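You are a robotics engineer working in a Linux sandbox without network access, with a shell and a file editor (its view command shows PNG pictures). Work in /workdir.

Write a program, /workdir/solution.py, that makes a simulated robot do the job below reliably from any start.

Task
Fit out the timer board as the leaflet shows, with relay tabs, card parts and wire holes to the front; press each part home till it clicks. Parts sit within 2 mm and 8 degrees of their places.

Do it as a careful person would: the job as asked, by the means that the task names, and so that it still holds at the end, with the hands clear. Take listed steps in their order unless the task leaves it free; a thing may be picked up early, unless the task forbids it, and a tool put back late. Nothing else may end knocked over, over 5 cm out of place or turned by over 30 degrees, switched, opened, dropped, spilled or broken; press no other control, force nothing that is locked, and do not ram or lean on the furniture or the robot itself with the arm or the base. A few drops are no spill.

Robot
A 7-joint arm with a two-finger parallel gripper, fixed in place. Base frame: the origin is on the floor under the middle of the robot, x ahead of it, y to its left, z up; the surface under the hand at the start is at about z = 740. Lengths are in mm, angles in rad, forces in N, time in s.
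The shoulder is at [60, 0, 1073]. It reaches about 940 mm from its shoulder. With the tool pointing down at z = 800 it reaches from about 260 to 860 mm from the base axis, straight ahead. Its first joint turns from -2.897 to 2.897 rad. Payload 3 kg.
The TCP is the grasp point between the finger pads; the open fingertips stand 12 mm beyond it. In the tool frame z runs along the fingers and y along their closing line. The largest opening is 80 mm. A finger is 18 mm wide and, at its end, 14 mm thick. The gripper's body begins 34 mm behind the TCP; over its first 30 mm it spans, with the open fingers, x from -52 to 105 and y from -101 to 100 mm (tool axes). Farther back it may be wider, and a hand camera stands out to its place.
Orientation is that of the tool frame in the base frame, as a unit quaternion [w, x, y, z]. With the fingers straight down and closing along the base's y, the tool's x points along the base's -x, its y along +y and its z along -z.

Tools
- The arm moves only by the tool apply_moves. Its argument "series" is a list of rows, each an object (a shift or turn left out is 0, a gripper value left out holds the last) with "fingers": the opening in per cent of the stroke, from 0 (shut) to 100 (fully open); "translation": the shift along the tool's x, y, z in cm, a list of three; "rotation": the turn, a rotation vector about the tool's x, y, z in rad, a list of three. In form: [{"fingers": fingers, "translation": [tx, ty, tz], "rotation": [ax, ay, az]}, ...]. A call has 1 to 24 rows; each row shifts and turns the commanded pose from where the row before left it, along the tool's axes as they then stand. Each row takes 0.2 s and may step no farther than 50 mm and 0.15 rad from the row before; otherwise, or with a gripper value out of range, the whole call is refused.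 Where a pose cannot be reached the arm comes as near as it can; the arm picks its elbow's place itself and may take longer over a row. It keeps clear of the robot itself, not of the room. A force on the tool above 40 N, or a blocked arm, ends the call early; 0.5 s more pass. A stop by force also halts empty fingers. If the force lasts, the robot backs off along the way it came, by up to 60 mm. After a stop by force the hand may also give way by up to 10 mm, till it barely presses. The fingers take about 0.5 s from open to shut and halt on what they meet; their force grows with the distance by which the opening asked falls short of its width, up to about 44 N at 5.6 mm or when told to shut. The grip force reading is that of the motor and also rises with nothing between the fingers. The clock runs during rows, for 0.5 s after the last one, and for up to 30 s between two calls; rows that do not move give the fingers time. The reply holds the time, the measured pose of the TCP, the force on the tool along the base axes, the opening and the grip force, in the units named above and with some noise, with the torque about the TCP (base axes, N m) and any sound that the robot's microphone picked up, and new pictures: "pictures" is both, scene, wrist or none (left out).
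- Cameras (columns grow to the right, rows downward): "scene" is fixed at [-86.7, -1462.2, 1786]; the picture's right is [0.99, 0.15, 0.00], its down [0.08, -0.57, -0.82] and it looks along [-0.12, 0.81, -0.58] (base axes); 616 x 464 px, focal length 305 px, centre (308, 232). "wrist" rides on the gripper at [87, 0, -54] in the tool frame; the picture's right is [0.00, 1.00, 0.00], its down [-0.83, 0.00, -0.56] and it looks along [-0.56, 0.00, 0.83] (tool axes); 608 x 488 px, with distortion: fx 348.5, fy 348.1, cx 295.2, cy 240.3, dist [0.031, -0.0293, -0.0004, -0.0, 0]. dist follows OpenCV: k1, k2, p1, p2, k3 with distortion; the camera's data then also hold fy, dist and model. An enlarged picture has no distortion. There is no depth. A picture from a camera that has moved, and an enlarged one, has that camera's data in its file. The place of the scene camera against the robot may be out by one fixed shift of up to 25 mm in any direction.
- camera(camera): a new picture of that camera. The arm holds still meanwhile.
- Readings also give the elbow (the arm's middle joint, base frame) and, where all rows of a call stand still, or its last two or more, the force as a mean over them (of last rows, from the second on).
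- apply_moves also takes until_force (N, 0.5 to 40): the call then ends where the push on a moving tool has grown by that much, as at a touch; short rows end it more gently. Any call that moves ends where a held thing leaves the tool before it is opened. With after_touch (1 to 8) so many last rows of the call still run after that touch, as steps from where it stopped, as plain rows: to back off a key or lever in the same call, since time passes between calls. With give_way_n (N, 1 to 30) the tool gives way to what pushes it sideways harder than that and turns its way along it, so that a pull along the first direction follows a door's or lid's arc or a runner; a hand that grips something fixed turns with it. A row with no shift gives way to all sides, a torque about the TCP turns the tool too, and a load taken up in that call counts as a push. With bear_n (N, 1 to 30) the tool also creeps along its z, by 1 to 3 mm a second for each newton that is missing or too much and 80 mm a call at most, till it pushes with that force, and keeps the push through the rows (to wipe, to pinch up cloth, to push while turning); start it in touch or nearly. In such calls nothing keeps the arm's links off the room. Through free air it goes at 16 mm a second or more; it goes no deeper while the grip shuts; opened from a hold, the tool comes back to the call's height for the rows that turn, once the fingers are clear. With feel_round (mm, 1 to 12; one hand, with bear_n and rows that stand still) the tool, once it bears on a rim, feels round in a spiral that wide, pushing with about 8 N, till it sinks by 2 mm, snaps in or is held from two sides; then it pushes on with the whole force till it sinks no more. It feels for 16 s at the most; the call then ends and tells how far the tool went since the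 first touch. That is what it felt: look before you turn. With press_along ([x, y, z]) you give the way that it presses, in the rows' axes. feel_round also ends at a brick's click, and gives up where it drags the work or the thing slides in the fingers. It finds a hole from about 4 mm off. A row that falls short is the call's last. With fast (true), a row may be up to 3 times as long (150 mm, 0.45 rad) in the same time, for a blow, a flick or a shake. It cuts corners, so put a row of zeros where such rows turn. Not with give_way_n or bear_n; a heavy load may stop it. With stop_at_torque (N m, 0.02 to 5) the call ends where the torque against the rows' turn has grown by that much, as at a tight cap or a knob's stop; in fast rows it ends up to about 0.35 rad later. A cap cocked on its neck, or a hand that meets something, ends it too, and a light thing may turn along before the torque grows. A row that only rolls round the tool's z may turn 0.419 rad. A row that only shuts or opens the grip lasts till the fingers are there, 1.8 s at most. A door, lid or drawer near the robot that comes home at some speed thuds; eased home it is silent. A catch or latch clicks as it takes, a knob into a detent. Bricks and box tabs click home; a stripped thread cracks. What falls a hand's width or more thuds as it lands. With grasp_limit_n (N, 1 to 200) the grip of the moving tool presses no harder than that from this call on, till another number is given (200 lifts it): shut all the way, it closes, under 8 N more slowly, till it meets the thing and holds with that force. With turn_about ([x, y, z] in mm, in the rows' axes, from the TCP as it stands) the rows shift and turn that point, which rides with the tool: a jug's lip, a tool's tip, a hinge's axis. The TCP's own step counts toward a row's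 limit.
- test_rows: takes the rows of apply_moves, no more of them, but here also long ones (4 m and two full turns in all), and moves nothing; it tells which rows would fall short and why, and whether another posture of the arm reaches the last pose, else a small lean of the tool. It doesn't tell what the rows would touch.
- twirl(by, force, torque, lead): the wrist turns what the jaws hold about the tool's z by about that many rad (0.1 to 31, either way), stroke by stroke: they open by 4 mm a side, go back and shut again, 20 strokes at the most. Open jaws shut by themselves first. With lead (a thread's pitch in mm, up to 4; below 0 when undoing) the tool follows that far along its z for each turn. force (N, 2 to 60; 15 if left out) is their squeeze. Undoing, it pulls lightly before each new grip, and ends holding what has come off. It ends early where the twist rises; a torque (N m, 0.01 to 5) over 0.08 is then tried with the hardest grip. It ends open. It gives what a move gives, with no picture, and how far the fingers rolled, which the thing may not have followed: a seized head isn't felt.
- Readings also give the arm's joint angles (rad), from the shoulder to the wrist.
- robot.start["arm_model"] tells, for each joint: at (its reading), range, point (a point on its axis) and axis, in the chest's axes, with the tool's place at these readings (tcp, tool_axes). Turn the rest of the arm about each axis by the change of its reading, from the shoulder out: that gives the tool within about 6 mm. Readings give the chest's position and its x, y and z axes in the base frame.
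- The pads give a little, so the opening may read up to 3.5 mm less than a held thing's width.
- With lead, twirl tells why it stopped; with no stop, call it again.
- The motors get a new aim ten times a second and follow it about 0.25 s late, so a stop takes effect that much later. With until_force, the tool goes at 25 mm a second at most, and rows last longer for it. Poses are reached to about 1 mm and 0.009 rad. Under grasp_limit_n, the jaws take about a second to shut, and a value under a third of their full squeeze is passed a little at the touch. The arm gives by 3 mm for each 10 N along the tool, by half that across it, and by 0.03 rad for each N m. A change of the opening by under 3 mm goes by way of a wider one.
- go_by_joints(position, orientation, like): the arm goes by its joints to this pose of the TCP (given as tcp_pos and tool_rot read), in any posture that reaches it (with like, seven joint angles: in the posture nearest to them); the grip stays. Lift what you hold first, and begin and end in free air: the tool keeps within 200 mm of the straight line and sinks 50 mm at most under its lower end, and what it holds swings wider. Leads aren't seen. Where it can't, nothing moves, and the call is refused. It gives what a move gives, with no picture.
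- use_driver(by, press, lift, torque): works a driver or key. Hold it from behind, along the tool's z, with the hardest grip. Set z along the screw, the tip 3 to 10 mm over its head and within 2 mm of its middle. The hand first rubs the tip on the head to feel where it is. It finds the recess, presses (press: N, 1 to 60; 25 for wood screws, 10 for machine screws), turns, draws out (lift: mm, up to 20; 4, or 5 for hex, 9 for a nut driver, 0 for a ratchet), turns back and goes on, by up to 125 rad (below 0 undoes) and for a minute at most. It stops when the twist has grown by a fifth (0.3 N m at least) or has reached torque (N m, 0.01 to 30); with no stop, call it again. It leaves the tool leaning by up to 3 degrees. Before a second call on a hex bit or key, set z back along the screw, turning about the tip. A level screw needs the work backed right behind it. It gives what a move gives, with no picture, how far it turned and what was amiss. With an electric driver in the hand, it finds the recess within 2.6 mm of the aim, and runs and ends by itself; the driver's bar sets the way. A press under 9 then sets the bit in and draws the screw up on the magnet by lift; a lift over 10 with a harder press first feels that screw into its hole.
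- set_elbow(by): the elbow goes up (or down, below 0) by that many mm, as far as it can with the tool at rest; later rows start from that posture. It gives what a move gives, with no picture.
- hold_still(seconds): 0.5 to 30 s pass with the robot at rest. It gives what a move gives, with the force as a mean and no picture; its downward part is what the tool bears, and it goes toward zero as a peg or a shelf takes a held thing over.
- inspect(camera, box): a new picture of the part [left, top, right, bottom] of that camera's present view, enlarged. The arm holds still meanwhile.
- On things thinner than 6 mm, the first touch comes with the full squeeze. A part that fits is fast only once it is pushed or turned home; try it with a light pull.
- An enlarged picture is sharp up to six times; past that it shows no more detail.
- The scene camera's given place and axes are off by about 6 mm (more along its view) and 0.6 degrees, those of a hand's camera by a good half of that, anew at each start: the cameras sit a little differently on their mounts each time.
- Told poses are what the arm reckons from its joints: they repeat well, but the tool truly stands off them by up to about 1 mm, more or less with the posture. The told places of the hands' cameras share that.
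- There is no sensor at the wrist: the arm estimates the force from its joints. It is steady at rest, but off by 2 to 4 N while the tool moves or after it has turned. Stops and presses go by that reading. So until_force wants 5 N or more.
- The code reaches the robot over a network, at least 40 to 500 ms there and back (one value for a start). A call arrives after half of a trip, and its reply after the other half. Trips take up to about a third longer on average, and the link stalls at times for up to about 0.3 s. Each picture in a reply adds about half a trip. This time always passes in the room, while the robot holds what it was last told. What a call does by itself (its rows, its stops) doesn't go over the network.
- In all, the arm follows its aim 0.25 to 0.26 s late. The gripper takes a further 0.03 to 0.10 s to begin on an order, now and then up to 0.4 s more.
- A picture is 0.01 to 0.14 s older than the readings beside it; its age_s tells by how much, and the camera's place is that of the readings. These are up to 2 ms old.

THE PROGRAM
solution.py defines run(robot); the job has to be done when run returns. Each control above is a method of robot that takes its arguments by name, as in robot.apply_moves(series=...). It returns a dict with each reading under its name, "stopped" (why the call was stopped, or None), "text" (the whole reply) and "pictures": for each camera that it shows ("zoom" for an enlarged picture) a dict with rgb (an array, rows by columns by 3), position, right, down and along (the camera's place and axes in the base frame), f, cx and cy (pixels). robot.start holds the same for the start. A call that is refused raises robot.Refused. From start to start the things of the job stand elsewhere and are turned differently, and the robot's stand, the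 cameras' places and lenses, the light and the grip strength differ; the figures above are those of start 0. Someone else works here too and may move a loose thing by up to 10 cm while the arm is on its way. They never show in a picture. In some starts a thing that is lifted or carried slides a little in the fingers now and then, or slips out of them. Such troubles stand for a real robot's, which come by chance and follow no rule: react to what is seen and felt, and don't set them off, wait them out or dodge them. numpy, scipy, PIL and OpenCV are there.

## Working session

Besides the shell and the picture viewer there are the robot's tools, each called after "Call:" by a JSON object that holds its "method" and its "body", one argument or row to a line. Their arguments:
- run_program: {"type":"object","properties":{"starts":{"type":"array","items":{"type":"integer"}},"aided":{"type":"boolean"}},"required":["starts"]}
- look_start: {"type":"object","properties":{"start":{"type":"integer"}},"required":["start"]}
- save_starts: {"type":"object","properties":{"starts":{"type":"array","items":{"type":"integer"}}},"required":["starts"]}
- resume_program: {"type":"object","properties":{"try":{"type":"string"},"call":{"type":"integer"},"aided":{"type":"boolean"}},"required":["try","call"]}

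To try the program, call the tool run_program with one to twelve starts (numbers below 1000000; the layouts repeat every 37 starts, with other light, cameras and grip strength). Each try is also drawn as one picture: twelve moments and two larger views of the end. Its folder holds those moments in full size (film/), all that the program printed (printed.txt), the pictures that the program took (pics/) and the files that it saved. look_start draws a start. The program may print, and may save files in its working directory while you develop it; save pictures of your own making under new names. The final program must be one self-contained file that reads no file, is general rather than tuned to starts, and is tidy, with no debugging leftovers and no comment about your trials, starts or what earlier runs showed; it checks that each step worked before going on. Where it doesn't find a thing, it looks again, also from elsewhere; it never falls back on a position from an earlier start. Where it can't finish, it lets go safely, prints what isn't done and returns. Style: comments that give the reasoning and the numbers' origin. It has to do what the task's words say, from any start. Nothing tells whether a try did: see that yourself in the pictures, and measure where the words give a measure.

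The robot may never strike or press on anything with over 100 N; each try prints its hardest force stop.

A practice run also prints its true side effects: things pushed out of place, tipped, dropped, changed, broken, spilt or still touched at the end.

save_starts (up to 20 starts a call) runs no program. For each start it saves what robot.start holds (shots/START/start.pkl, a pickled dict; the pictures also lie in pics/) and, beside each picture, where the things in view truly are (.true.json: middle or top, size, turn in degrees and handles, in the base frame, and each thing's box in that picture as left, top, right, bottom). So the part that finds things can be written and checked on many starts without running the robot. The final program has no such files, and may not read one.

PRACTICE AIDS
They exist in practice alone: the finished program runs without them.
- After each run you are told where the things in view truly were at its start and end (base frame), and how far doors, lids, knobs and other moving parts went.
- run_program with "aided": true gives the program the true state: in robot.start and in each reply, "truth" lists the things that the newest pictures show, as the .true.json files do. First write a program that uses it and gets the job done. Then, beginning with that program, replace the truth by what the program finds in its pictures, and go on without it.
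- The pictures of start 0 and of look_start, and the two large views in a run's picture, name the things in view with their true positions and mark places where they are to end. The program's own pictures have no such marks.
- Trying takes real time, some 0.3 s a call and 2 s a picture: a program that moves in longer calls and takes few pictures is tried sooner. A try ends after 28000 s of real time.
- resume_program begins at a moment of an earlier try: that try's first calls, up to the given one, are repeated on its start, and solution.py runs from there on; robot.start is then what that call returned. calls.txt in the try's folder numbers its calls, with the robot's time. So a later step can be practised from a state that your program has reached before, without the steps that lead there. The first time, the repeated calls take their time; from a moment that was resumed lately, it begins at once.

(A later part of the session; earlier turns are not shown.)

```bash
cd /workdir && ./build && cat dev/trace.py dev/rec.py
```

```text
np.set_printoptions(suppress=True,linewidth=170,precision=1)
_T=[]; _R=[None]
def say(*a):
    _T.append(f"[{len(_R[0].log)-1}] "+' '.join(str(x) for x in a)); open('trace.txt','a').write(_T[-1]+'\n')
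def _wrap(cls,name,tag=None,after=None):
    f=getattr(cls,name) if cls else globals()[name]
    def g(*a,**k):
        old=_R[0].tag
        if tag: _R[0].tag=tag(*a,**k) if callable(tag) else tag
        t=_time.process_time()
        try: r=f(*a,**k)
        finally: _R[0].tag=old
        if after: after(r,_time.process_time()-t,*a,**k)
        return r
    if cls: setattr(cls,name,g)
    else: globals()[name]=g
_S=[None]
def _b(F): return carry(inv(_S[0].board),F)
def _d(F): G=inv(_S[0].board)@F; return f"{G[:3,3]} yaw {np.degrees(heading_of(G)):.0f} tilt {np.degrees(angle_between(G[:3,2],Z)):.0f}"
def _t(F): G=inv(_S[0].board)@F; h,l=heading_and_lean(F); return f"h {np.degrees(wrap(h-heading_of(_S[0].board))):.0f} lean {np.degrees(norm(l)):.0f}"
_wrap(Scene,'__init__',after=lambda r,t,s,a:_S.__setitem__(0,s))
_wrap(Scene,'get_bearings','cal',after=lambda r,t,s:say('bearings',s.board[:3,3],'leaflet',_d(s.leaflet),'parts',len(s.parts),'missing',[k.name for k in KINDS if s.missing(k)],f'cpu {t:.0f}'))
def _dump(r,t,s): _pickle.dump(dict(board=s.board,leaflet=s.leaflet,parts=[(p.kind.name,p.frame) for p in s.parts],camera=s.arm.camera.__dict__),open('scene.pkl','wb'))
_wrap(Scene,'get_bearings',after=_dump)
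_wrap(Scene,'survey','survey')
_last=[0]
_wrap(Scene,'recognise',after=lambda r,t,*a:_last.__setitem__(0,_last[0]+[round(float(r[0]),2)]))
def _ex(s,spot,kinds): _last[0]=[]; return 'examine '+kinds[0].name
_wrap(Scene,'examine',_ex,after=lambda r,t,s,spot,kinds:say('examine',kinds[0].hue or kinds[0].name,_last[0],(r.kind.name+' '+_d(r.frame)) if r else f'NOTHING at {_b(spot)}'))
_wrap(Job,'next_move',after=lambda r,t,*a:say('MOVE',r.part.kind.name,f'own {r.grip.cost:.1f}'+' ROUGH'*r.grip.rough+(f' SLIDE to {_b(r.route[-1])}' if r.route is not None else ''),'final' if r.final else 'to '+_d(r.end),'w',r.grip.width,r.grip.tool[:3,3],'pick',_t(r.start@r.grip.tool),'put',_t(r.end@r.grip.tool),f'cpu {t:.0f}') if r else say('NO MOVE'))
_fits=[]
_wrap(None,'fit',after=lambda r,t,*a,**k:_fits.append(r))
_wrap(Job,'pick',lambda s,m:'pick '+m.part.kind.name,after=lambda r,t,s,m:say('  picked',f'share {_fits[-1][1]:.2f}',_fits[-1][0][:3],'gap',s.arm.gap,'q',np.array(s.arm.reply['joint angles'])))
_wrap(Job,'slide',after=lambda r,t,s,q:say('  slid',r,_b(s.arm.tool[:3,3])))
_h=[0]; _H={}
def _ih(s): _h[0]=s.scene.in_hand; return 'hand '+s.scene.held.kind.name
_wrap(Job,'see_in_hand',after=lambda r,t,s:_H.__setitem__(len(_R[0].log)-1,(s.scene.held.kind.name,s.scene.in_hand)))
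_wrap(Job,'see_in_hand',_ih,after=lambda r,t,s:say('  in hand',[round(float(f[1]),2) for f in _fits[-4:]],carry(s.scene.in_hand,s.scene.held.kind.middle)-carry(_h[0],s.scene.held.kind.middle),np.degrees(turn_vector(s.scene.in_hand@inv(_h[0])))))
def _ph(r,t,s,g):
    L=_R[0].log; j=[i for i in range(len(L)-8,len(L)) if L[i][1].get('until_force') in(9,21,30)]
    say('  HOME board',f'{_fits[-1][1]:.2f}',_fits[-1][0][:3],'pushes',len(j),f'dz {L[j[-1]][2]["tcp_pos"][2]-(g@inv(s.scene.in_hand))[2,3]:.1f}' if j else '',s.arm.sounds)
_wrap(Job,'press_home','press',after=_ph)
_fp=Job.fit_part
def _fit_part(s,steps):
    try: _fp(s,steps)
    except Trouble as e: print('GAVE UP',e)
Job.fit_part=_fit_part
_print=print
def print(*a): say('!!',*a); _print(*a)
_run=run
def run(robot):
    _R[0]=robot=Recorder(robot); t=_time.process_time()
    try: _run(robot)
    finally:
        import resource; say('cpu',round(_time.process_time()-t),'MB',resource.getrusage(0).ru_maxrss//1000); robot.save(); _pickle.dump(_H,open('hands.pkl','wb')); open('trace.txt','w').write('\n'.join(_T)+'\n')
import pickle as _pickle, time as _time
class Recorder:
    def __init__(s,robot): s._r=robot; s.start=robot.start; s.Refused=robot.Refused; s.log=[('start',{},s._pack(robot.start))]; s.tag=None
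    def _pack(s,r):
        r=dict(r); r['pictures']={k:{**p,'rgb':cv2.imencode('.jpg',np.ascontiguousarray(p['rgb']),[cv2.IMWRITE_JPEG_QUALITY,97,cv2.IMWRITE_JPEG_SAMPLING_FACTOR,cv2.IMWRITE_JPEG_SAMPLING_FACTOR_444])[1]} for k,p in (r.get('pictures') or {}).items() if k!='scene'}
        r['tag']=getattr(s,'__dict__').get('tag'); return r
    def __getattr__(s,n):
        def f(**k):
            r=getattr(s._r,n)(**k); s.log.append((n,k,s._pack(r))); return r
        return f
    def save(s): _pickle.dump(s.log,open('log.pkl','wb'))
```

Call:
{"method": "run_program", "body": {
  "starts": [2,3,5,9,10,11,13,15,19,20,22,23]
}}

```text
start 2: the program ran to its end; ended at 704 s after 412 calls; force stops 0; side effects: none; picture: runs/017_start2/film.png
truly, at the start (base frame, mm): finned heat sink middle [490.0, 312.0, 753.0], turned -125.0 degrees; orange push pin middle [436.0, 722.0, 751.0], turned 61.0 degrees; orange push pin middle [264.0, 592.0, 756.0], turned -151.0 degrees; red display card middle [364.0, 626.0, 770.0], turned -45.0 degrees; purple logic card middle [400.0, 662.0, 770.0], turned -45.0 degrees; cartridge fuse middle [735.0, 336.0, 756.0], turned -45.0 degrees; cartridge fuse middle [708.0, 309.0, 756.0], turned -45.0 degrees; blue relay middle [326.0, 456.0, 761.0], turned -40.0 degrees; yellow relay middle [461.0, 367.0, 761.0], turned 3.0 degrees; blue relay middle [388.0, 387.0, 761.0], turned -37.0 degrees; short terminal block middle [622.0, 291.0, 756.0], turned -93.0 degrees; medium terminal block middle [596.0, 211.0, 751.0], turned -113.0 degrees; long terminal block middle [540.0, 279.0, 751.0], turned 117.0 degrees
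truly, at the end (base frame, mm): finned heat sink middle [615.0, 445.0, 781.0], turned 135.0 degrees; orange push pin middle [593.0, 466.0, 773.0], turned -30.0 degrees; orange push pin middle [636.0, 424.0, 773.0], turned 117.0 degrees; red display card middle [518.0, 555.0, 785.0], turned -45.0 degrees; purple logic card middle [567.0, 507.0, 785.0], turned -46.0 degrees; cartridge fuse middle [550.0, 379.0, 769.0], turned -45.0 degrees; cartridge fuse middle [575.0, 405.0, 769.0], turned -45.0 degrees; blue relay middle [473.0, 527.0, 781.0], turned -45.0 degrees; yellow relay middle [500.0, 500.0, 781.0], turned -45.0 degrees; blue relay middle [527.0, 473.0, 781.0], turned -45.0 degrees; short terminal block middle [433.0, 490.0, 772.0], turned -45.0 degrees; medium terminal block middle [459.0, 465.0, 772.0], turned -45.0 degrees; long terminal block middle [491.0, 432.0, 772.0], turned -45.0 degrees; leaflet middle [703.0, 633.0, 873.0], turned -45.0 degrees; small white dish middle [733.0, 167.0, 750.0], turned 59.0 degrees
blue relay: the arm stopped on its way (stopped in row 7: the held thing left the tool; the commanded pose is now the measured one)
All parts are fitted.

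start 3: the program ran to its end; ended at 623 s after 362 calls; force stops 0; side effects: none; picture: runs/017_start3/film.png
truly, at the start (base frame, mm): finned heat sink middle [472.0, 264.0, 753.0], turned -158.0 degrees; red display card middle [329.0, 591.0, 770.0], turned -45.0 degrees; purple logic card middle [365.0, 627.0, 770.0], turned -45.0 degrees; cartridge fuse middle [699.0, 301.0, 756.0], turned -45.0 degrees; cartridge fuse middle [672.0, 274.0, 756.0], turned -45.0 degrees; blue relay middle [315.0, 397.0, 761.0], turned -74.0 degrees; yellow relay middle [442.0, 359.0, 761.0], turned 35.0 degrees; blue relay middle [358.0, 497.0, 761.0], turned -61.0 degrees; short terminal block middle [627.0, 113.0, 751.0], turned -7.0 degrees; medium terminal block middle [668.0, 387.0, 751.0], turned 148.0 degrees; long terminal block middle [530.0, 160.0, 751.0], turned -77.0 degrees; red trackball ball middle [710.0, 125.0, 764.0], turned 46.0 degrees; small white dish middle [710.0, 125.0, 750.0], turned 46.0 degrees
truly, at the end (base frame, mm): finned heat sink middle [579.0, 410.0, 781.0], turned 135.0 degrees; orange push pin middle [558.0, 431.0, 773.0], turned 59.0 degrees; orange push pin middle [600.0, 388.0, 773.0], turned -45.0 degrees; red display card middle [483.0, 519.0, 785.0], turned -45.0 degrees; purple logic card middle [532.0, 472.0, 785.0], turned -45.0 degrees; cartridge fuse middle [514.0, 344.0, 769.0], turned -45.0 degrees; cartridge fuse middle [539.0, 370.0, 769.0], turned -45.0 degrees; blue relay middle [491.0, 438.0, 781.0], turned -45.0 degrees; yellow relay middle [465.0, 464.0, 781.0], turned -45.0 degrees; blue relay middle [438.0, 491.0, 781.0], turned -45.0 degrees; short terminal block middle [398.0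, 455.0, 772.0], turned -45.0 degrees; medium terminal block middle [424.0, 429.0, 772.0], turned -45.0 degrees; long terminal block middle [456.0, 397.0, 772.0], turned -45.0 degrees; leaflet middle [671.0, 591.0, 873.0], turned -45.0 degrees
All parts are fitted.

start 5: the program ran to its end; ended at 907 s after 460 calls; force stops 0; side effects: tm plug2 on the floor; picture: runs/017_start5/film.png
truly, at the start (base frame, mm): finned heat sink middle [546.0, 282.0, 753.0], turned -14.0 degrees; orange push pin middle [495.0, 529.0, 757.0], turned -112.0 degrees; orange push pin middle [512.0, 443.0, 760.0], turned -169.0 degrees; red display card middle [400.0, 591.0, 770.0], turned -45.0 degrees; purple logic card middle [436.0, 627.0, 770.0], turned -45.0 degrees; cartridge fuse middle [770.0, 301.0, 756.0], turned -45.0 degrees; cartridge fuse middle [743.0, 274.0, 756.0], turned -45.0 degrees; blue relay middle [398.0, 412.0, 761.0], turned 36.0 degrees; yellow relay middle [500.0, 365.0, 761.0], turned 171.0 degrees; blue relay middle [455.0, 389.0, 761.0], turned -21.0 degrees; short terminal block middle [661.0, 138.0, 751.0], turned -83.0 degrees; long terminal block middle [853.0, 335.0, 751.0], turned -102.0 degrees; leaflet middle [691.0, 612.0, 873.0], turned -39.0 degrees
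truly, at the end (base frame, mm): finned heat sink middle [650.0, 410.0, 781.0], turned 135.0 degrees; orange push pin middle [671.0, 388.0, 773.0], turned -93.0 degrees; orange push pin middle [629.0, 431.0, 773.0], turned 101.0 degrees; red display card middle [553.0, 519.0, 785.0], turned -45.0 degrees; purple logic card middle [602.0, 472.0, 785.0], turned -45.0 degrees; cartridge fuse middle [584.0, 345.0, 769.0], turned -45.0 degrees; cartridge fuse middle [610.0, 370.0, 769.0], turned 135.0 degrees; blue relay middle [562.0, 438.0, 781.0], turned -45.0 degrees; yellow relay middle [535.0, 464.0, 781.0], turned -45.0 degrees; blue relay middle [509.0, 491.0, 781.0], turned -45.0 degrees; short terminal block middle [469.0, 455.0, 772.0], turned -45.0 degrees; medium terminal block middle [494.0, 429.0, 772.0], turned -45.0 degrees; long terminal block middle [-43.0, 444.0, 6.0], turned 113.0 degrees; leaflet middle [691.0, 612.0, 873.0], turned -39.0 degrees; red trackball ball middle [763.0, 119.0, 764.0], turned 54.0 degrees
long terminal block: the arm stopped on its way (stopped in row 23: the held thing left the tool; the commanded pose is now the measured one)
GAVE UP the long terminal block couldn't be found, taken or pressed home
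All parts are fitted.

start 9: the program ran to its end; ended at 683 s after 361 calls; force stops 0; side effects: none; picture: runs/017_start9/film.png
truly, at the start (base frame, mm): finned heat sink middle [679.0, 37.0, 753.0], turned 161.0 degrees; orange push pin middle [314.0, 582.0, 751.0], turned 29.0 degrees; orange push pin middle [292.0, 521.0, 751.0], turned 11.0 degrees; red display card middle [400.0, 520.0, 770.0], turned -45.0 degrees; purple logic card middle [436.0, 556.0, 770.0], turned -45.0 degrees; cartridge fuse middle [770.0, 230.0, 756.0], turned -45.0 degrees; blue relay middle [313.0, 401.0, 761.0], turned 113.0 degrees; yellow relay middle [563.0, 205.0, 761.0], turned 70.0 degrees; blue relay middle [456.0, 325.0, 761.0], turned -143.0 degrees; medium terminal block middle [602.0, 120.0, 751.0], turned -36.0 degrees; long terminal block middle [851.0, 277.0, 751.0], turned 118.0 degrees
truly, at the end (base frame, mm): finned heat sink middle [650.0, 339.0, 781.0], turned 135.0 degrees; orange push pin middle [671.0, 317.0, 773.0], turned 48.0 degrees; orange push pin middle [629.0, 360.0, 773.0], turned -91.0 degrees; red display card middle [553.0, 449.0, 785.0], turned -45.0 degrees; purple logic card middle [603.0, 402.0, 785.0], turned -45.0 degrees; cartridge fuse middle [585.0, 273.0, 769.0], turned -45.0 degrees; cartridge fuse middle [611.0, 299.0, 769.0], turned 135.0 degrees; blue relay middle [562.0, 367.0, 781.0], turned -45.0 degrees; yellow relay middle [535.0, 394.0, 781.0], turned -45.0 degrees; blue relay middle [509.0, 421.0, 781.0], turned -45.0 degrees; short terminal block middle [469.0, 384.0, 772.0], turned -45.0 degrees; medium terminal block middle [494.0, 358.0, 772.0], turned -45.0 degrees; long terminal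 block middle [527.0, 326.0, 772.0], turned -45.0 degrees; leaflet middle [665.0, 547.0, 873.0], turned -47.0 degrees; red trackball ball middle [779.0, 72.0, 764.0], turned 45.0 degrees
All parts are fitted.

start 10: the program ran to its end; ended at 818 s after 475 calls; force stops 0; side effects: none; picture: runs/017_start10/film.png
truly, at the start (base frame, mm): finned heat sink middle [470.0, 235.0, 753.0], turned -62.0 degrees; orange push pin middle [380.0, 490.0, 751.0], turned -82.0 degrees; red display card middle [329.0, 520.0, 770.0], turned -45.0 degrees; purple logic card middle [365.0, 556.0, 770.0], turned -45.0 degrees; cartridge fuse middle [699.0, 230.0, 756.0], turned -45.0 degrees; cartridge fuse middle [672.0, 203.0, 756.0], turned -45.0 degrees; blue relay middle [284.0, 372.0, 761.0], turned 138.0 degrees; yellow relay middle [412.0, 310.0, 761.0], turned 117.0 degrees; blue relay middle [354.0, 369.0, 761.0], turned 75.0 degrees; short terminal block middle [531.0, 474.0, 751.0], turned -155.0 degrees; medium terminal block middle [579.0, 210.0, 751.0], turned 90.0 degrees; long terminal block middle [497.0, 161.0, 751.0], turned -105.0 degrees; leaflet middle [679.0, 515.0, 873.0], turned -43.0 degrees
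truly, at the end (base frame, mm): finned heat sink middle [579.0, 339.0, 781.0], turned -45.0 degrees; orange push pin middle [600.0, 318.0, 773.0], turned 107.0 degrees; orange push pin middle [558.0, 360.0, 773.0], turned 51.0 degrees; red display card middle [483.0, 448.0, 785.0], turned -45.0 degrees; purple logic card middle [532.0, 401.0, 785.0], turned -45.0 degrees; cartridge fuse middle [514.0, 274.0, 769.0], turned 135.0 degrees; cartridge fuse middle [539.0, 299.0, 769.0], turned 135.0 degrees; blue relay middle [491.0, 367.0, 781.0], turned -45.0 degrees; yellow relay middle [465.0, 394.0, 781.0], turned -45.0 degrees; blue relay middle [438.0, 421.0, 781.0], turned -45.0 degrees; short terminal block middle [398.0, 384.0, 772.0], turned -45.0 degrees; medium terminal block middle [424.0, 358.0, 772.0], turned -45.0 degrees; long terminal block middle [456.0, 326.0, 772.0], turned -45.0 degrees; leaflet middle [679.0, 515.0, 873.0], turned -43.0 degrees; red trackball ball middle [710.0, 77.0, 764.0], turned 69.0 degrees
heat sink: it isn't where it was
yellow relay: the arm stopped on its way (stopped in row 18: the held thing left the tool; the commanded pose is now the measured one)
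yellow relay: the hand met something on its way down
All parts are fitted.

start 11: the program ran to its end; ended at 600 s after 326 calls; force stops 0; side effects: none; picture: runs/017_start11/film.png
truly, at the start (base frame, mm): finned heat sink middle [516.0, 382.0, 753.0], turned -11.0 degrees; red display card middle [364.0, 697.0, 770.0], turned -45.0 degrees; purple logic card middle [400.0, 733.0, 770.0], turned -45.0 degrees; blue relay middle [297.0, 547.0, 761.0], turned -76.0 degrees; yellow relay middle [453.0, 461.0, 761.0], turned 43.0 degrees; blue relay middle [416.0, 498.0, 761.0], turned -47.0 degrees; medium terminal block middle [559.0, 297.0, 751.0], turned -45.0 degrees; long terminal block middle [600.0, 268.0, 751.0], turned -70.0 degrees
truly, at the end (base frame, mm): finned heat sink middle [614.0, 516.0, 781.0], turned -45.0 degrees; orange push pin middle [593.0, 537.0, 773.0], turned 119.0 degrees; orange push pin middle [636.0, 494.0, 773.0], turned 11.0 degrees; red display card middle [518.0, 625.0, 785.0], turned -46.0 degrees; purple logic card middle [567.0, 578.0, 785.0], turned -46.0 degrees; cartridge fuse middle [549.0, 451.0, 769.0], turned -45.0 degrees; cartridge fuse middle [575.0, 476.0, 769.0], turned -45.0 degrees; blue relay middle [527.0, 544.0, 781.0], turned -45.0 degrees; yellow relay middle [500.0, 571.0, 781.0], turned -45.0 degrees; blue relay middle [473.0, 598.0, 781.0], turned -45.0 degrees; short terminal block middle [433.0, 561.0, 772.0], turned -45.0 degrees; medium terminal block middle [459.0, 535.0, 772.0], turned -45.0 degrees; long terminal block middle [491.0, 503.0, 772.0], turned -45.0 degrees; leaflet middle [709.0, 670.0, 873.0], turned -46.0 degrees; red trackball ball middle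 [760.0, 268.0, 764.0], turned 30.0 degrees
All parts are fitted.

start 13: the program ran to its end; ended at 1089 s after 521 calls; force stops 0; side effects: none; picture: runs/017_start13/film.png
truly, at the start (base frame, mm): finned heat sink middle [586.0, 211.0, 753.0], turned -57.0 degrees; red display card middle [470.0, 520.0, 770.0], turned -45.0 degrees; purple logic card middle [507.0, 556.0, 770.0], turned -45.0 degrees; cartridge fuse middle [841.0, 230.0, 756.0], turned -45.0 degrees; cartridge fuse middle [814.0, 203.0, 756.0], turned -45.0 degrees; blue relay middle [500.0, 372.0, 761.0], turned 50.0 degrees; yellow relay middle [514.0, 241.0, 761.0], turned 48.0 degrees; blue relay middle [459.0, 326.0, 761.0], turned -76.0 degrees; short terminal block middle [691.0, 69.0, 751.0], turned 105.0 degrees; medium terminal block middle [810.0, 344.0, 751.0], turned -125.0 degrees; long terminal block middle [837.0, 304.0, 751.0], turned 113.0 degrees
truly, at the end (base frame, mm): finned heat sink middle [720.0, 338.0, 781.0], turned 135.0 degrees; orange push pin middle [700.0, 360.0, 773.0], turned 31.0 degrees; orange push pin middle [742.0, 318.0, 773.0], turned -137.0 degrees; red display card middle [624.0, 449.0, 785.0], turned -45.0 degrees; purple logic card middle [673.0, 401.0, 785.0], turned -45.0 degrees; cartridge fuse middle [655.0, 274.0, 769.0], turned -45.0 degrees; cartridge fuse middle [681.0, 299.0, 769.0], turned 135.0 degrees; blue relay middle [579.0, 421.0, 781.0], turned -45.0 degrees; yellow relay middle [606.0, 394.0, 781.0], turned -45.0 degrees; blue relay middle [633.0, 367.0, 781.0], turned -45.0 degrees; short terminal block middle [540.0, 384.0, 772.0], turned -45.0 degrees; medium terminal block middle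 [565.0, 358.0, 772.0], turned -45.0 degrees; long terminal block middle [598.0, 326.0, 772.0], turned -45.0 degrees; leaflet middle [824.0, 517.0, 873.0], turned -45.0 degrees; red trackball ball middle [856.0, 85.0, 764.0], turned 27.0 degrees; small white dish middle [856.0, 85.0, 750.0], turned 27.0 degrees
blue relay: the arm stopped on its way (stopped in row 11: the held thing left the tool; the commanded pose is now the measured one)
blue relay: it met something as it was set down
blue relay: it met something as it was set down
All parts are fitted.

start 15: the program ran to its end; ended at 892 s after 458 calls; force stops 0; side effects: none; picture: runs/017_start15/film.png
truly, at the start (base frame, mm): finned heat sink middle [608.0, 217.0, 753.0], turned -168.0 degrees; orange push pin middle [592.0, 560.0, 751.0], turned 8.0 degrees; orange push pin middle [595.0, 397.0, 760.0], turned 61.0 degrees; red display card middle [435.0, 555.0, 770.0], turned -45.0 degrees; purple logic card middle [471.0, 591.0, 770.0], turned -45.0 degrees; cartridge fuse middle [805.0, 265.0, 756.0], turned -45.0 degrees; cartridge fuse middle [779.0, 238.0, 756.0], turned -45.0 degrees; blue relay middle [340.0, 440.0, 761.0], turned -131.0 degrees; yellow relay middle [467.0, 317.0, 761.0], turned -50.0 degrees; blue relay middle [424.0, 390.0, 761.0], turned 47.0 degrees; short terminal block middle [845.0, 238.0, 756.0], turned 142.0 degrees; medium terminal block middle [740.0, 267.0, 756.0], turned 84.0 degrees; long terminal block middle [508.0, 263.0, 751.0], turned -2.0 degrees
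truly, at the end (base frame, mm): finned heat sink middle [685.0, 374.0, 781.0], turned -45.0 degrees; orange push pin middle [664.0, 395.0, 773.0], turned -80.0 degrees; orange push pin middle [595.0, 397.0, 760.0], turned 61.0 degrees; red display card middle [589.0, 484.0, 785.0], turned -45.0 degrees; purple logic card middle [638.0, 437.0, 785.0], turned -45.0 degrees; cartridge fuse middle [620.0, 309.0, 769.0], turned 135.0 degrees; cartridge fuse middle [646.0, 334.0, 769.0], turned 135.0 degrees; blue relay middle [340.0, 440.0, 761.0], turned -131.0 degrees; yellow relay middle [571.0, 429.0, 781.0], turned -45.0 degrees; blue relay middle [544.0, 456.0, 781.0], turned -45.0 degrees; short terminal block middle [504.0, 419.0, 772.0], turned -45.0 degrees; medium terminal block middle [530.0, 394.0, 772.0], turned -45.0 degrees; long terminal block middle [562.0, 361.0, 772.0], turned -45.0 degrees; leaflet middle [766.0, 577.0, 873.0], turned -45.0 degrees; red trackball ball middle [830.0, 114.0, 764.0], turned 46.0 degrees
GAVE UP the push pin couldn't be found, taken or pressed home
GAVE UP the blue relay couldn't be found, taken or pressed home
short terminal block: no click, 0.2 mm short
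All parts are fitted.

start 19: the program ran to its end; ended at 788 s after 449 calls; force stops 0; side effects: none; picture: runs/017_start19/film.png
truly, at the start (base frame, mm): finned heat sink middle [563.0, 255.0, 753.0], turned -77.0 degrees; red display card middle [400.0, 591.0, 770.0], turned -45.0 degrees; purple logic card middle [436.0, 627.0, 770.0], turned -45.0 degrees; cartridge fuse middle [770.0, 301.0, 756.0], turned -45.0 degrees; cartridge fuse middle [743.0, 274.0, 756.0], turned -45.0 degrees; blue relay middle [386.0, 422.0, 761.0], turned -27.0 degrees; yellow relay middle [518.0, 352.0, 761.0], turned 59.0 degrees; blue relay middle [484.0, 321.0, 761.0], turned -56.0 degrees; long terminal block middle [674.0, 355.0, 758.0], turned -123.0 degrees
truly, at the end (base frame, mm): finned heat sink middle [650.0, 410.0, 781.0], turned 135.0 degrees; orange push pin middle [671.0, 388.0, 773.0], turned 60.0 degrees; orange push pin middle [629.0, 431.0, 773.0], turned 103.0 degrees; red display card middle [553.0, 519.0, 785.0], turned -46.0 degrees; purple logic card middle [603.0, 471.0, 786.0], turned -46.0 degrees; cartridge fuse middle [584.0, 345.0, 769.0], turned 135.0 degrees; cartridge fuse middle [611.0, 369.0, 769.0], turned 135.0 degrees; blue relay middle [509.0, 491.0, 781.0], turned -45.0 degrees; yellow relay middle [535.0, 465.0, 781.0], turned -45.0 degrees; blue relay middle [562.0, 438.0, 781.0], turned -45.0 degrees; short terminal block middle [469.0, 455.0, 772.0], turned -45.0 degrees; medium terminal block middle [494.0, 429.0, 772.0], turned -45.0 degrees; long terminal block middle [527.0, 397.0, 772.0], turned -45.0 degrees; leaflet middle [714.0, 616.0, 873.0], turned -42.0 degrees; red trackball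 ball middle [781.0, 140.0, 764.0], turned 38.0 degrees
All parts are fitted.

start 20: the program ran to its end; ended at 635 s after 373 calls; force stops 0; side effects: none; picture: runs/017_start20/film.png
truly, at the start (base frame, mm): finned heat sink middle [532.0, 268.0, 753.0], turned 155.0 degrees; red display card middle [400.0, 591.0, 770.0], turned -45.0 degrees; purple logic card middle [436.0, 627.0, 770.0], turned -45.0 degrees; cartridge fuse middle [770.0, 301.0, 756.0], turned -45.0 degrees; cartridge fuse middle [743.0, 274.0, 756.0], turned -45.0 degrees; blue relay middle [317.0, 450.0, 761.0], turned -135.0 degrees; yellow relay middle [473.0, 331.0, 761.0], turned 11.0 degrees; blue relay middle [450.0, 415.0, 761.0], turned -50.0 degrees; short terminal block middle [662.0, 135.0, 751.0], turned 136.0 degrees; medium terminal block middle [841.0, 339.0, 751.0], turned -131.0 degrees; long terminal block middle [602.0, 220.0, 751.0], turned -21.0 degrees
truly, at the end (base frame, mm): finned heat sink middle [650.0, 410.0, 781.0], turned 135.0 degrees; orange push pin middle [629.0, 431.0, 773.0], turned -165.0 degrees; orange push pin middle [671.0, 388.0, 773.0], turned -135.0 degrees; red display card middle [554.0, 519.0, 785.0], turned -45.0 degrees; purple logic card middle [602.0, 472.0, 785.0], turned -45.0 degrees; cartridge fuse middle [585.0, 344.0, 769.0], turned 135.0 degrees; cartridge fuse middle [611.0, 370.0, 769.0], turned -45.0 degrees; blue relay middle [562.0, 438.0, 781.0], turned -45.0 degrees; yellow relay middle [535.0, 465.0, 781.0], turned -45.0 degrees; blue relay middle [508.0, 491.0, 781.0], turned -45.0 degrees; short terminal block middle [469.0, 455.0, 772.0], turned -45.0 degrees; medium terminal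 block middle [494.0, 429.0, 772.0], turned -45.0 degrees; long terminal block middle [527.0, 397.0, 772.0], turned -45.0 degrees; leaflet middle [721.0, 602.0, 873.0], turned -47.0 degrees; small white dish middle [766.0, 141.0, 750.0], turned 53.0 degrees
All parts are fitted.

start 22: the program ran to its end; ended at 697 s after 408 calls; force stops 0; side effects: none; picture: runs/017_start22/film.png
truly, at the start (base frame, mm): finned heat sink middle [553.0, 298.0, 753.0], turned 131.0 degrees; orange push pin middle [434.0, 729.0, 751.0], turned -137.0 degrees; orange push pin middle [330.0, 477.0, 751.0], turned -151.0 degrees; red display card middle [400.0, 591.0, 770.0], turned -45.0 degrees; purple logic card middle [436.0, 627.0, 770.0], turned -45.0 degrees; cartridge fuse middle [770.0, 301.0, 756.0], turned -45.0 degrees; cartridge fuse middle [743.0, 274.0, 756.0], turned -45.0 degrees; blue relay middle [395.0, 442.0, 761.0], turned 139.0 degrees; yellow relay middle [503.0, 269.0, 761.0], turned 20.0 degrees; blue relay middle [430.0, 499.0, 761.0], turned -65.0 degrees; short terminal block middle [602.0, 201.0, 751.0], turned -177.0 degrees; long terminal block middle [659.0, 329.0, 757.0], turned 20.0 degrees
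truly, at the end (base frame, mm): finned heat sink middle [650.0, 409.0, 781.0], turned 135.0 degrees; orange push pin middle [671.0, 388.0, 773.0], turned -41.0 degrees; orange push pin middle [629.0, 431.0, 773.0], turned -1.0 degrees; red display card middle [553.0, 519.0, 785.0], turned -45.0 degrees; purple logic card middle [602.0, 472.0, 785.0], turned -45.0 degrees; cartridge fuse middle [585.0, 344.0, 769.0], turned 135.0 degrees; cartridge fuse middle [610.0, 370.0, 769.0], turned 135.0 degrees; blue relay middle [562.0, 438.0, 781.0], turned -45.0 degrees; yellow relay middle [535.0, 465.0, 781.0], turned -45.0 degrees; blue relay middle [508.0, 492.0, 781.0], turned -45.0 degrees; short terminal block middle [469.0, 455.0, 772.0], turned -45.0 degrees; medium terminal block middle [494.0, 429.0, 772.0], turned -45.0 degrees; long terminal block middle [527.0, 397.0, 772.0], turned -45.0 degrees; leaflet middle [719.0, 566.0, 873.0], turned -43.0 degrees; red trackball ball middle [740.0, 125.0, 764.0], turned 46.0 degrees; small white dish middle [740.0, 125.0, 750.0], turned 46.0 degrees
blue relay: it didn't come up with the hand
medium terminal block: it isn't where it was
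All parts are fitted.

start 23: the program ran to its end; ended at 591 s after 372 calls; force stops 0; side effects: none; picture: runs/017_start23/film.png
truly, at the start (base frame, mm): finned heat sink middle [592.0, 148.0, 753.0], turned 81.0 degrees; orange push pin middle [337.0, 369.0, 751.0], turned 110.0 degrees; orange push pin middle [378.0, 496.0, 756.0], turned 99.0 degrees; red display card middle [435.0, 484.0, 770.0], turned -45.0 degrees; purple logic card middle [471.0, 521.0, 770.0], turned -45.0 degrees; cartridge fuse middle [805.0, 194.0, 756.0], turned -45.0 degrees; blue relay middle [377.0, 340.0, 761.0], turned -13.0 degrees; yellow relay middle [512.0, 188.0, 761.0], turned 30.0 degrees; blue relay middle [425.0, 305.0, 761.0], turned -59.0 degrees; short terminal block middle [780.0, 265.0, 751.0], turned -151.0 degrees; medium terminal block middle [668.0, 149.0, 746.0], turned -140.0 degrees; long terminal block middle [482.0, 246.0, 751.0], turned 172.0 degrees; leaflet middle [774.0, 491.0, 873.0], turned -45.0 degrees
truly, at the end (base frame, mm): finned heat sink middle [686.0, 303.0, 781.0], turned 135.0 degrees; orange push pin middle [664.0, 324.0, 773.0], turned -58.0 degrees; orange push pin middle [706.0, 282.0, 773.0], turned -177.0 degrees; red display card middle [589.0, 413.0, 785.0], turned -45.0 degrees; purple logic card middle [638.0, 366.0, 785.0], turned -45.0 degrees; cartridge fuse middle [620.0, 238.0, 769.0], turned 135.0 degrees; cartridge fuse middle [646.0, 263.0, 769.0], turned 135.0 degrees; blue relay middle [598.0, 332.0, 781.0], turned -45.0 degrees; yellow relay middle [571.0, 359.0, 781.0], turned -45.0 degrees; blue relay middle [544.0, 385.0, 781.0], turned -45.0 degrees; short terminal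 block middle [504.0, 349.0, 772.0], turned -45.0 degrees; medium terminal block middle [530.0, 323.0, 772.0], turned -45.0 degrees; long terminal block middle [562.0, 291.0, 772.0], turned -45.0 degrees; leaflet middle [774.0, 491.0, 873.0], turned -45.0 degrees; red trackball ball middle [813.0, 39.0, 764.0], turned 52.0 degrees; small white dish middle [813.0, 39.0, 750.0], turned 52.0 degrees
All parts are fitted.
```

```bash
cd /workdir; tail -25 runs/017_start5/trace.txt; echo; grep -n -B4 -A12 '!!' runs/017_start2/trace.txt | head -60
```

```text
[315] MOVE blue relay own 0.0 final w 28 [ 0.  0. 35.] pick h -99 lean 0 put h -180 lean 0 cpu 4
[329]   picked share 0.95 [-0.2 -0.2 -0. ] gap 27.4 q [ 0.4  0.5  0.5  2.2 -0.5  0.5 -2.5]
[331]   in hand [0.84, 0.84, 0.57, 0.79] [ 0.2  0.2 -0.4] [-0.  -0.3  0.3]
[340]   HOME board 0.77 [-0.1 -0.3  0.1] pushes 1 dz 1.1 snap
[340] MOVE short terminal block own 0.1 final w 13 [ 0.   0.  23.5] pick h 142 lean 0 put h -180 lean 0 cpu 4
[347]   picked share 0.89 [-0.4  0.6  0. ] gap 12.2 q [ 0.2  0.6  0.1  1.9 -0.1  0.6 -1.4]
[349]   in hand [0.65, 0.65, 0.67, 0.65] [ 0.1  0.1 -0.3] [ 0.1 -0.8 -0. ]
[358]   HOME board 0.78 [-0.2 -0.2  0. ] pushes 1 dz 0.9 snap
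[358] MOVE medium terminal block own 0.1 final w 13 [ 0.   0.  23.5] pick h -165 lean 1 put h 0 lean 0 cpu 4
[367]   picked share 0.92 [-0.3 -0.3 -0.5] gap 12.2 q [ 0.1  0.7  0.3  1.9 -0.3  0.6 -2.1]
[370]   in hand [0.67, 0.67, 0.66, 0.68] [-0.6  0.2  2.2] [-0.1 -0.3  0. ]
[379]   HOME board 0.75 [ 0.3 -0.5  0.1] pushes 1 dz 0.8 snap
[379] MOVE long terminal block own 1.5 ROUGH to [-349.6 -149.7   -0.2] yaw -57 tilt 2 w 32 [ 2.  -2.  20.8] pick h -105 lean 30 put h -105 lean 30 cpu 16
[389]   picked share 0.70 [-0.6 -0.3  0.1] gap 12.2 q [ 0.1  1.3  0.5  0.9 -0.7  0.5 -3. ]
[390] !! long terminal block: the arm stopped on its way (stopped in row 23: the held thing left the tool; the commanded pose is now the measured one)
[404] examine lime [0.0, 0.0, 0.0] NOTHING at [-46.8  34.9  22. ]
[414] examine lime [0.1, 0.06, 0.0] NOTHING at [-87.5  34.6  22. ]
[422] examine lime [0.0, 0.0] NOTHING at [-48.1 -18.   22. ]
[432] examine lime [0.04, 0.0, 0.0] NOTHING at [-26.9 -24.5  22. ]
[446] examine lime [0.09, 0.0, 0.0] NOTHING at [-68.5 -21.8  22. ]
[456] examine lime [0.02, 0.0, 0.0] NOTHING at [-23.4 -21.4  22. ]
[459] NO MOVE
[459] !! GAVE UP the long terminal block couldn't be found, taken or pressed home
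[460] !! All parts are fitted.
[460] cpu 121 MB 182

50-[237]   in hand [0.3, 0.89, 0.85, 0.73] [ 0.4 -0.1  8.5] [ 0.8 -0.5 -0.2]
51-[243]   HOME board 0.73 [0.2 0.4 0.4] pushes 1 dz 0.5 snap
52-[243] MOVE blue relay own 0.0 final w 28 [ 0.  0. 35.] pick h 7 lean 1 put h 0 lean 0 cpu 0
53-[253]   picked share 0.74 [-0.2  0.3 -0.2] gap 27.3 q [ 1.4  0.5 -0.5  2.3  0.5  0.4  1.1]
54:[254] !! blue relay: the arm stopped on its way (stopped in row 7: the held thing left the tool; the commanded pose is now the measured one)
55-[262] examine blue [0.67] blue relay [ -63.6 -129.1    9.4] yaw 81 tilt 87
56-[271] examine lime [0.09, 0.0] NOTHING at [-48.  37.  22.]
57-[281] examine lime [0.0, 0.0] NOTHING at [-46.7 -18.4  22. ]
58-[281] MOVE blue relay own 0.0 to [-370.6 -150.    10.8] yaw 0 tilt 90 w 28 [-6.   0.  28.5] pick h -102 lean 8 put h -180 lean 5 cpu 21
59-[289]   picked share 0.73 [-0.8 -0.3  0.1] gap 27.3 q [ 0.6  0.6  0.2  2.2 -0.5  0.3 -2.4]
60-[291]   in hand [0.83, 0.83, 0.81, 0.82] [ 1.2  0.1 -0.9] [-0.3 -2.3 -0.1]
61-[302] examine blue [0.75] blue relay [-371.  -149.9   11.1] yaw 95 tilt 90
62-[302] MOVE blue relay own 0.1 to [-350. -150.    0.] yaw 0 tilt 0 w 28 [-6.9  0.  33. ] pick h -180 lean 30 put h -180 lean 60 cpu 8
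63-[311]   picked share 0.89 [-1.   1.2 -0.1] gap 27.3 q [ 0.7  0.8  0.6  2.1  0.3  0.2 -1.5]
64-[314]   in hand [0.93, 0.92, 0.92, 0.92] [ 0.1 -0.  -0.8] [ 0.2 -1.2  0.6]
65-[324] examine blue [0.79] blue relay [-349.5 -151.     0.3] yaw -0 tilt 0
66-[324] MOVE blue relay own 0.0 final w 28 [ 0.  0. 35.] pick h 180 lean 0 put h -180 lean 0 cpu 0
--
78-[390] MOVE long terminal block own 0.1 final w 13 [ 0.   0.  23.5] pick h 162 lean 0 put h 0 lean 0 cpu 0
79-[401]   picked share 0.87 [-0.   0.  -0.1] gap 12.2 q [ 0.7  0.5 -0.1  2.2  0.1  0.4 -1.6]
80-[404]   in hand [0.68, 0.68, 0.69, 0.63] [-0.7  0.   0.1] [-0.1 -0.2  0. ]
81-[410]   HOME board 0.80 [ 0.1 -0.1  0.2] pushes 1 dz -0.2 snap
82:[412] !! All parts are fitted.
83-[412] cpu 77 MB 190
```

```bash
cd /workdir && cat src/40_arm.py src/50_bench.py
```

```text
# ---------------------------------------------------------------------------------------------
# The arm
# ---------------------------------------------------------------------------------------------
TOOL_DOWN = np.diag([-1.0, 1.0, -1.0])
OPEN = 80.0
BENCH_Z = 740.0                         # roughly, from the description; calibration measures it


class Trouble(Exception):
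    """A step didn't work; whoever catches this looks again and retries."""


def tool_rotation(heading, pitch=0.0):
    """Fingers down, the camera looking towards `heading`; pitch > 0 turns its gaze downward."""
    return turn(heading * Z) @ TOOL_DOWN @ turn(pitch * Y)


def heading_and_lean(tool):
    """A tool's pose as the turn of its last joint's sense (unwrapped) and a lean from upright."""
    lean = swing(-Z, tool[:3, 2])
    heading = heading_of(turn(-lean) @ tool[:3, :3] @ TOOL_DOWN)
    # The last joint allows -2.08 to 3.65 rad from the arm's own direction: 0.79 is the middle.
    middle = np.arctan2(tool[1, 3], tool[0, 3]) + 0.79
    return middle + wrap(heading - middle), lean


class Arm:
    """Moves the tool to poses in the base frame and keeps the latest readings."""

    def __init__(self, robot):
        self.robot, self.camera = robot, Camera()
        self.model = robot.start["arm_model"]
        self.chest = np.array(robot.start["chest position"])
        self.range = np.array(self.model["range"])
        self.offset, self.sounds, self.opening = np.zeros(3), "", OPEN
        self.take(robot.start)
        self.aim = self.tool

    def take(self, reply):
        """Note a reply. The tool's pose is kept consistent with the told place of the camera."""
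        if "tcp_pos" in reply:
            self.reply, self.gap = reply, reply["finger_gap"]
            w, *vector = reply["tool_rot"]
            self.told = pose(reply["tcp_pos"], Rotation.from_quat([*vector, w]).as_matrix())
        self.sounds += str(reply.get("heard") or "")
        pictures = reply.get("pictures") or {}
        picture = pictures.get("zoom") or pictures.get("wrist")
        if picture:
            self.shot = Shot(picture, self.camera, None, self.gap)
            self.shot.tool = self.shot.told @ inv(CAMERA_ON_TOOL)
            self.offset = self.shot.tool[:3, 3] - self.told[:3, 3]
            self.told[:3, :3] = self.shot.tool[:3, :3]
        return reply

    @property
    def tool(self):
        return shifted(self.told, self.offset)

    @property
    def force(self):
        return np.array(self.reply.get("mean force", self.reply["force"]), float)

    # -- kinematics

    def forward(self, joints):
        """The tool's pose at some joint angles, and each joint's axis and a point on it."""
        frame, axes, points = pose(self.chest), [], []
        for axis, point, angle in zip(self.model["axis"], self.model["point"], joints - self.model["at"]):
            axes.append(frame[:3, :3] @ axis)
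            points.append(carry(frame, point))
            frame = frame @ turned_about(point, angle * np.array(axis))
        tool = frame @ pose(self.model["tcp"], np.transpose(self.model["tool_axes"]))
        return tool, np.array(axes), np.array(points)

    def posture(self, tool):
        """Joint angles for a pose, with the elbow up and clear of all limits; None if there are none."""
        direction = np.arctan2(tool[1, 3], tool[0, 3])
        joints = np.array([direction, 0.4, 0, 2.0, 0, 0.7, direction - heading_and_lean(tool)[0]])
        low, high = self.range.T + np.array([[0.06], [-0.06]])
        low[3] = 0.62                   # a straighter elbow is too near the end of the arm's reach
        weights, ease = np.array([1, 1, 1, 300, 300, 300]), np.array([1, 1, 0.5, 1, 1, 1, 1])
        for _ in range(25):
            joints = joints.clip(low, high)
            now, axes, points = self.forward(joints)
            miss = weights * np.r_[tool[:3, 3] - now[:3, 3], turn_vector(tool @ inv(now))]
            if norm(miss) < 1:
                return joints if abs(joints[2]) < 1.0 else None
            jacobian = weights[:, None] * np.c_[np.cross(axes, now[:3, 3] - points), axes].T * ease
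            step = jacobian.T @ np.linalg.solve(jacobian @ jacobian.T + 100 * np.eye(6), miss)
            joints = joints + step * ease / max(1, abs(step).max() / 0.4)
        return None

    def strain(self, joints):
        """0 in an easy posture; it grows near the joints' limits and with a stretched elbow."""
        margins = np.minimum(joints - self.range[:, 0], self.range[:, 1] - joints)
        return 2.5 * np.sum((0.4 - margins).clip(0)) + 2.5 * max(0.95 - joints[3], 0)

    def forearm(self, joints):
        """Points inside the forearm and the wrist's side housing; neither is over 62 mm from one."""
        _, axes, points = self.forward(joints)
        return [points[5] + (points[3] - points[5]) * along + axes[5] * aside
                for along in (0, 0.25, 0.5) for aside in (-70, 0, 70)]

    # -- motion

    def follow(self, path, opening=None, rest=0, picture=False, **options):
        """Send a list of poses as rows. Returns why the motion stopped early, or None."""
        if opening is not None:
            self.opening = float(np.clip(opening, 0, OPEN))
        path = list(path) + [path[-1] if len(path) else self.aim] * rest
        while path:
            batch, path, rows = path[:24], path[24:], []
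            for before, after in zip([self.aim] + batch, batch):
                step = inv(before) @ after
                rows.append({"translation": (step[:3, 3] / 10).tolist(),
                             "rotation": turn_vector(step).tolist(), "fingers": self.opening / OPEN * 100})
            pictures = "wrist" if picture and not path else "none"
            reply = self.take(self.robot.apply_moves(series=rows, pictures=pictures, **options))
            self.aim = batch[-1]
            if reply["stopped"] or "out of reach" in reply["text"] or "bear_n" in options:
                self.aim = self.tool
                return reply["stopped"] or ("out of reach" if "out of reach" in reply["text"] else None)
        return None

    @staticmethod
    def line(start, end, step=45.0):
        """Poses from start to end, the last joint turning the way that its range allows."""
        (heading, lean), (end_heading, end_lean) = heading_and_lean(start), heading_and_lean(end)
        shift = end[:3, 3] - start[:3, 3]
        count = int(max(norm(shift) / step, np.hypot(end_heading - heading, norm(end_lean - lean)) / 0.125)) + 1
        return [pose(start[:3, 3] + shift * s,
                     turn(lean + (end_lean - lean) * s) @ tool_rotation(heading + (end_heading - heading) * s))
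                for s in np.arange(1, count + 1) / count]

    def go(self, *targets, step=45.0, rest=1, **options):
        """Move freely through some poses; anything that stops the arm on the way is trouble."""
        # Joint friction leaves the tool about 0.5 mm off its aim: meet the reading half way.
        drift = self.tool @ inv(self.aim)
        self.aim = pose((self.aim[:3, 3] + self.tool[:3, 3]) / 2,
                        turn(turn_vector(drift) / 2) @ self.aim[:3, :3])
        path = []
        for target in targets:
            path += self.line(path[-1] if path else self.aim, target, step)
        stopped = self.follow(path, rest=rest, **options)
        if stopped:
            raise Trouble(f"the arm stopped on its way ({stopped})")

    def shift(self, by, step=45.0, **options):
        """Move by a vector from the present aim. Returns why it stopped early, or None."""
        count = int(norm(by) / step) + 1
        return self.follow([shifted(self.aim, np.array(by) * k / count) for k in range(1, count + 1)],
                           **options)

    def settle(self, target):
        """Go a short way to a pose. The joints stick and slip, so misses are only halved each time."""
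        for gain in (1, 0.5, 0.5, 0.5):
            miss, twist = target[:3, 3] - self.tool[:3, 3], turn_vector(target @ inv(self.tool))
            if norm(miss) < 0.45 and norm(twist) < 0.008:
                return
            twist = twist * (0.7 if norm(twist) > 0.006 else 0)
            miss = miss * (gain if norm(miss) > 2 else 0.5)
            self.follow(self.line(self.aim, pose(self.aim[:3, 3] + miss, turn(twist) @ self.aim[:3, :3])))

    # -- pictures

    def look(self):
        self.take(self.robot.camera(camera="wrist"))
        return self.shot

    def zoom(self, point, span):
        """An enlarged picture, about `span` mm high, round a point."""
        seen = carry(inv(self.tool @ CAMERA_ON_TOOL @ self.camera.mount), point)
        lens = self.robot.start["pictures"]["wrist"]
        size = np.array(lens["rgb"].shape[1::-1])
        half = size / 2 * np.clip(span * lens["f"] / seen[2] / size[1], 1 / 6, 0.95)
        middle = np.clip(seen[:2] / seen[2] * lens["f"] + (lens["cx"], lens["cy"]), half, size - half)
        corners = [int(v) for v in (*(middle - half), *(middle + half))]
        self.take(self.robot.inspect(camera="wrist", box=corners))
        return self.shot


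def viewing_pose(point, heading, pitch, distance):
    """The tool pose that has a point in the middle of the picture, at a distance."""
    rotation = tool_rotation(heading, pitch)
    return pose(point - rotation @ carry(CAMERA_ON_TOOL, distance * Z), rotation)


# ---------------------------------------------------------------------------------------------
# Finding the board, calibrating the camera on it, and finding the leaflet
# ---------------------------------------------------------------------------------------------
def nudged(frame, values):
    """A pose shifted by values[:3] and turned about its own origin by values[3:6] (base axes)."""
    return pose(frame[:3, 3] + values[:3], turn(values[3:6]) @ frame[:3, :3])


def match_board(shot, centre, size, cell, headings):
    green = np.uint8(tone_of(shot.rgb, "green") > 0.1)
    near_green = cv2.dilate(green, np.ones((int(14 * shot.scale(centre)) + 3,) * 2)) > 0
    return match_outlines([shot], [near_green & ~shot.cover(shot.fingers(), 8)], flat_outlines(BOARD),
                          grid_around(pose(centre), size, size, cell), headings)[0]


def find_board(arm):
    """Look from where the hand is, then further and further to both sides."""
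    start = np.arctan2(arm.tool[1, 3], arm.tool[0, 3])
    for side in (None, 0.5, -0.5, 1.0, -1.0, 0.0, 1.5, -1.5):
        if side is not None:
            now = np.arctan2(arm.tool[1, 3], arm.tool[0, 3])
            arc = np.linspace(now, np.clip(start + side, -1.9, 1.9), 4)[1:]
            arm.go(*[pose((480 * np.cos(a), 480 * np.sin(a), BENCH_Z + 330), tool_rotation(a, 0.15))
                     for a in arc], picture=True)
        centre = arm.shot.on_level(arm.shot.centre, BENCH_Z) * (1, 1, 0) + BENCH_Z * Z
        facing = np.arctan2(centre[1], centre[0]) - np.pi / 2
        score, board = match_board(arm.shot, centre, 900, 2.5, facing + np.radians(np.arange(-90, 91, 3)))
        if score > 0.27:                # a board in view scores over 0.3, anything else under 0.2
            return board
    raise Trouble("the board is nowhere to be seen")


def calibrate(camera, shots, board):
    """Find the camera's true mount and lens, and the board's pose, from several views of it."""
    marks = corners_of([solid for solid in BOARD if solid.tone])
    sightings = []
    for shot in shots:
        # Each view is first matched by itself, as the told camera is several mm off.
        score, rough = match_board(shot, board[:3, 3], 360, 2.0,
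                                   heading_of(board) + np.radians(np.arange(-4, 4.1, 2)))
        values, share = fit([shot], BOARD, lambda v, _: nudged(rough, v), [5, 5, 10, 0.01, 0.01, 0.03],
                            (4, 3, 2, 1, 1))
        if score > 0.2 and share > 0.4:
            pixels = shot.project(carry(nudged(rough, values), marks))
            seen = shot.inside(pixels)
            sightings.append((shot, marks[seen], pixels[seen]))
    if len(sightings) < 5:
        raise Trouble("too few clear views of the board to calibrate the camera")

    def place(values, _=None):
        camera.mount, camera.lens = nudged(np.eye(4), values), 1 + values[6]
        return nudged(board, np.r_[values[7:10], 0, 0, values[10]])

    def misses(values):
        frame = place(values)
        return np.concatenate([(shot.project(carry(frame, points)) - pixels).ravel()
                               for shot, points, pixels in sightings])

    spread = np.array([6, 6, 6, 0.01, 0.01, 0.01, 0.005, 20, 20, 10, 0.05])
    values = least_squares(misses, np.zeros(11), x_scale=spread, loss="soft_l1").x
    values, share = fit([shot for shot, _, _ in sightings], BOARD, place, spread, (2, 1, 0.7, 0.5, 0.7),
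                        start=values)
    if share < 0.5:
        raise Trouble("the board's outlines don't fit the pictures")
    return place(values)


def measure_colour_cast(camera, shots, board):
    """The bench between the board and its neighbours is plain grey."""
    spots = carry(board, [(x, y, 0) for x in (-160, 155) for y in range(-90, 60, 6)])
    colours = []
    for shot in shots:
        pixels = shot.project(spots)
        columns, rows = np.int32(pixels[shot.inside(pixels, 2)]).T
        colours.append(shot.raw[rows, columns] + 1.0)
    colours = np.vstack(colours)
    camera.gains = np.float32(np.median(colours.mean(1, keepdims=True) / colours, 0))


def find_leaflet(shots, board):
    """The leaflet's pose: a coarse search for its bright foot and side edges, then a fit."""
    rim = [(x, 0, 1.5) for x in range(-195, 200, 15)]
    inward = [(0, 5, 7)] * len(rim)
    for side in (-1, 1):
        rim += [(210 * side, 190 * s, 265 * s) for s in np.linspace(0.03, 0.5, 8)]
        inward += [(-6 * side, 0, 0)] * 8
    rim, inward = np.array(rim, float), np.array(inward, float)
    offsets = np.array([(x, y, 0) for x in range(-200, 201, 5) for y in range(90, 240, 4)])
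    lights = [cv2.GaussianBlur(tone_of(shot.rgb, "light"), (0, 0), 1.5) for shot in shots]
    counts = [np.float32(~shot.cover(shot.fingers() + moved(BOARD + FIXTURES, board), 3)) for shot in shots]
    best = (-np.inf, None)
    for heading in np.radians(np.arange(-16, 17, 2)):
        facing, score = turn(heading * Z), 0
        for shot, light, count in zip(shots, lights, counts):
            pixels = [np.float32(shot.project(carry(board, offsets[:, None] + points @ facing.T)))
                      for points in (rim + inward, rim - inward * (1, 1, 0))]
            inner, outer, inner_counts, outer_counts = (
                cv2.remap(image, p[..., 0], p[..., 1], cv2.INTER_LINEAR) for image in (light, count) for p in pixels)
            score = score + np.sum((inner - outer).clip(-0.2, 0.2) * inner_counts * outer_counts, 1)
        best = max(best, (score.max(), board @ pose(offsets[score.argmax()], facing)), key=first)
    values, _ = fit(shots, [LEAFLET], lambda v, _: nudged(best[1], np.r_[v[:2], 0, 0, 0, v[2]]),
                    [10, 10, 0.05], (7, 5, 3, 3))
    return nudged(best[1], np.r_[values[:2], 0, 0, 0, values[2]])
```

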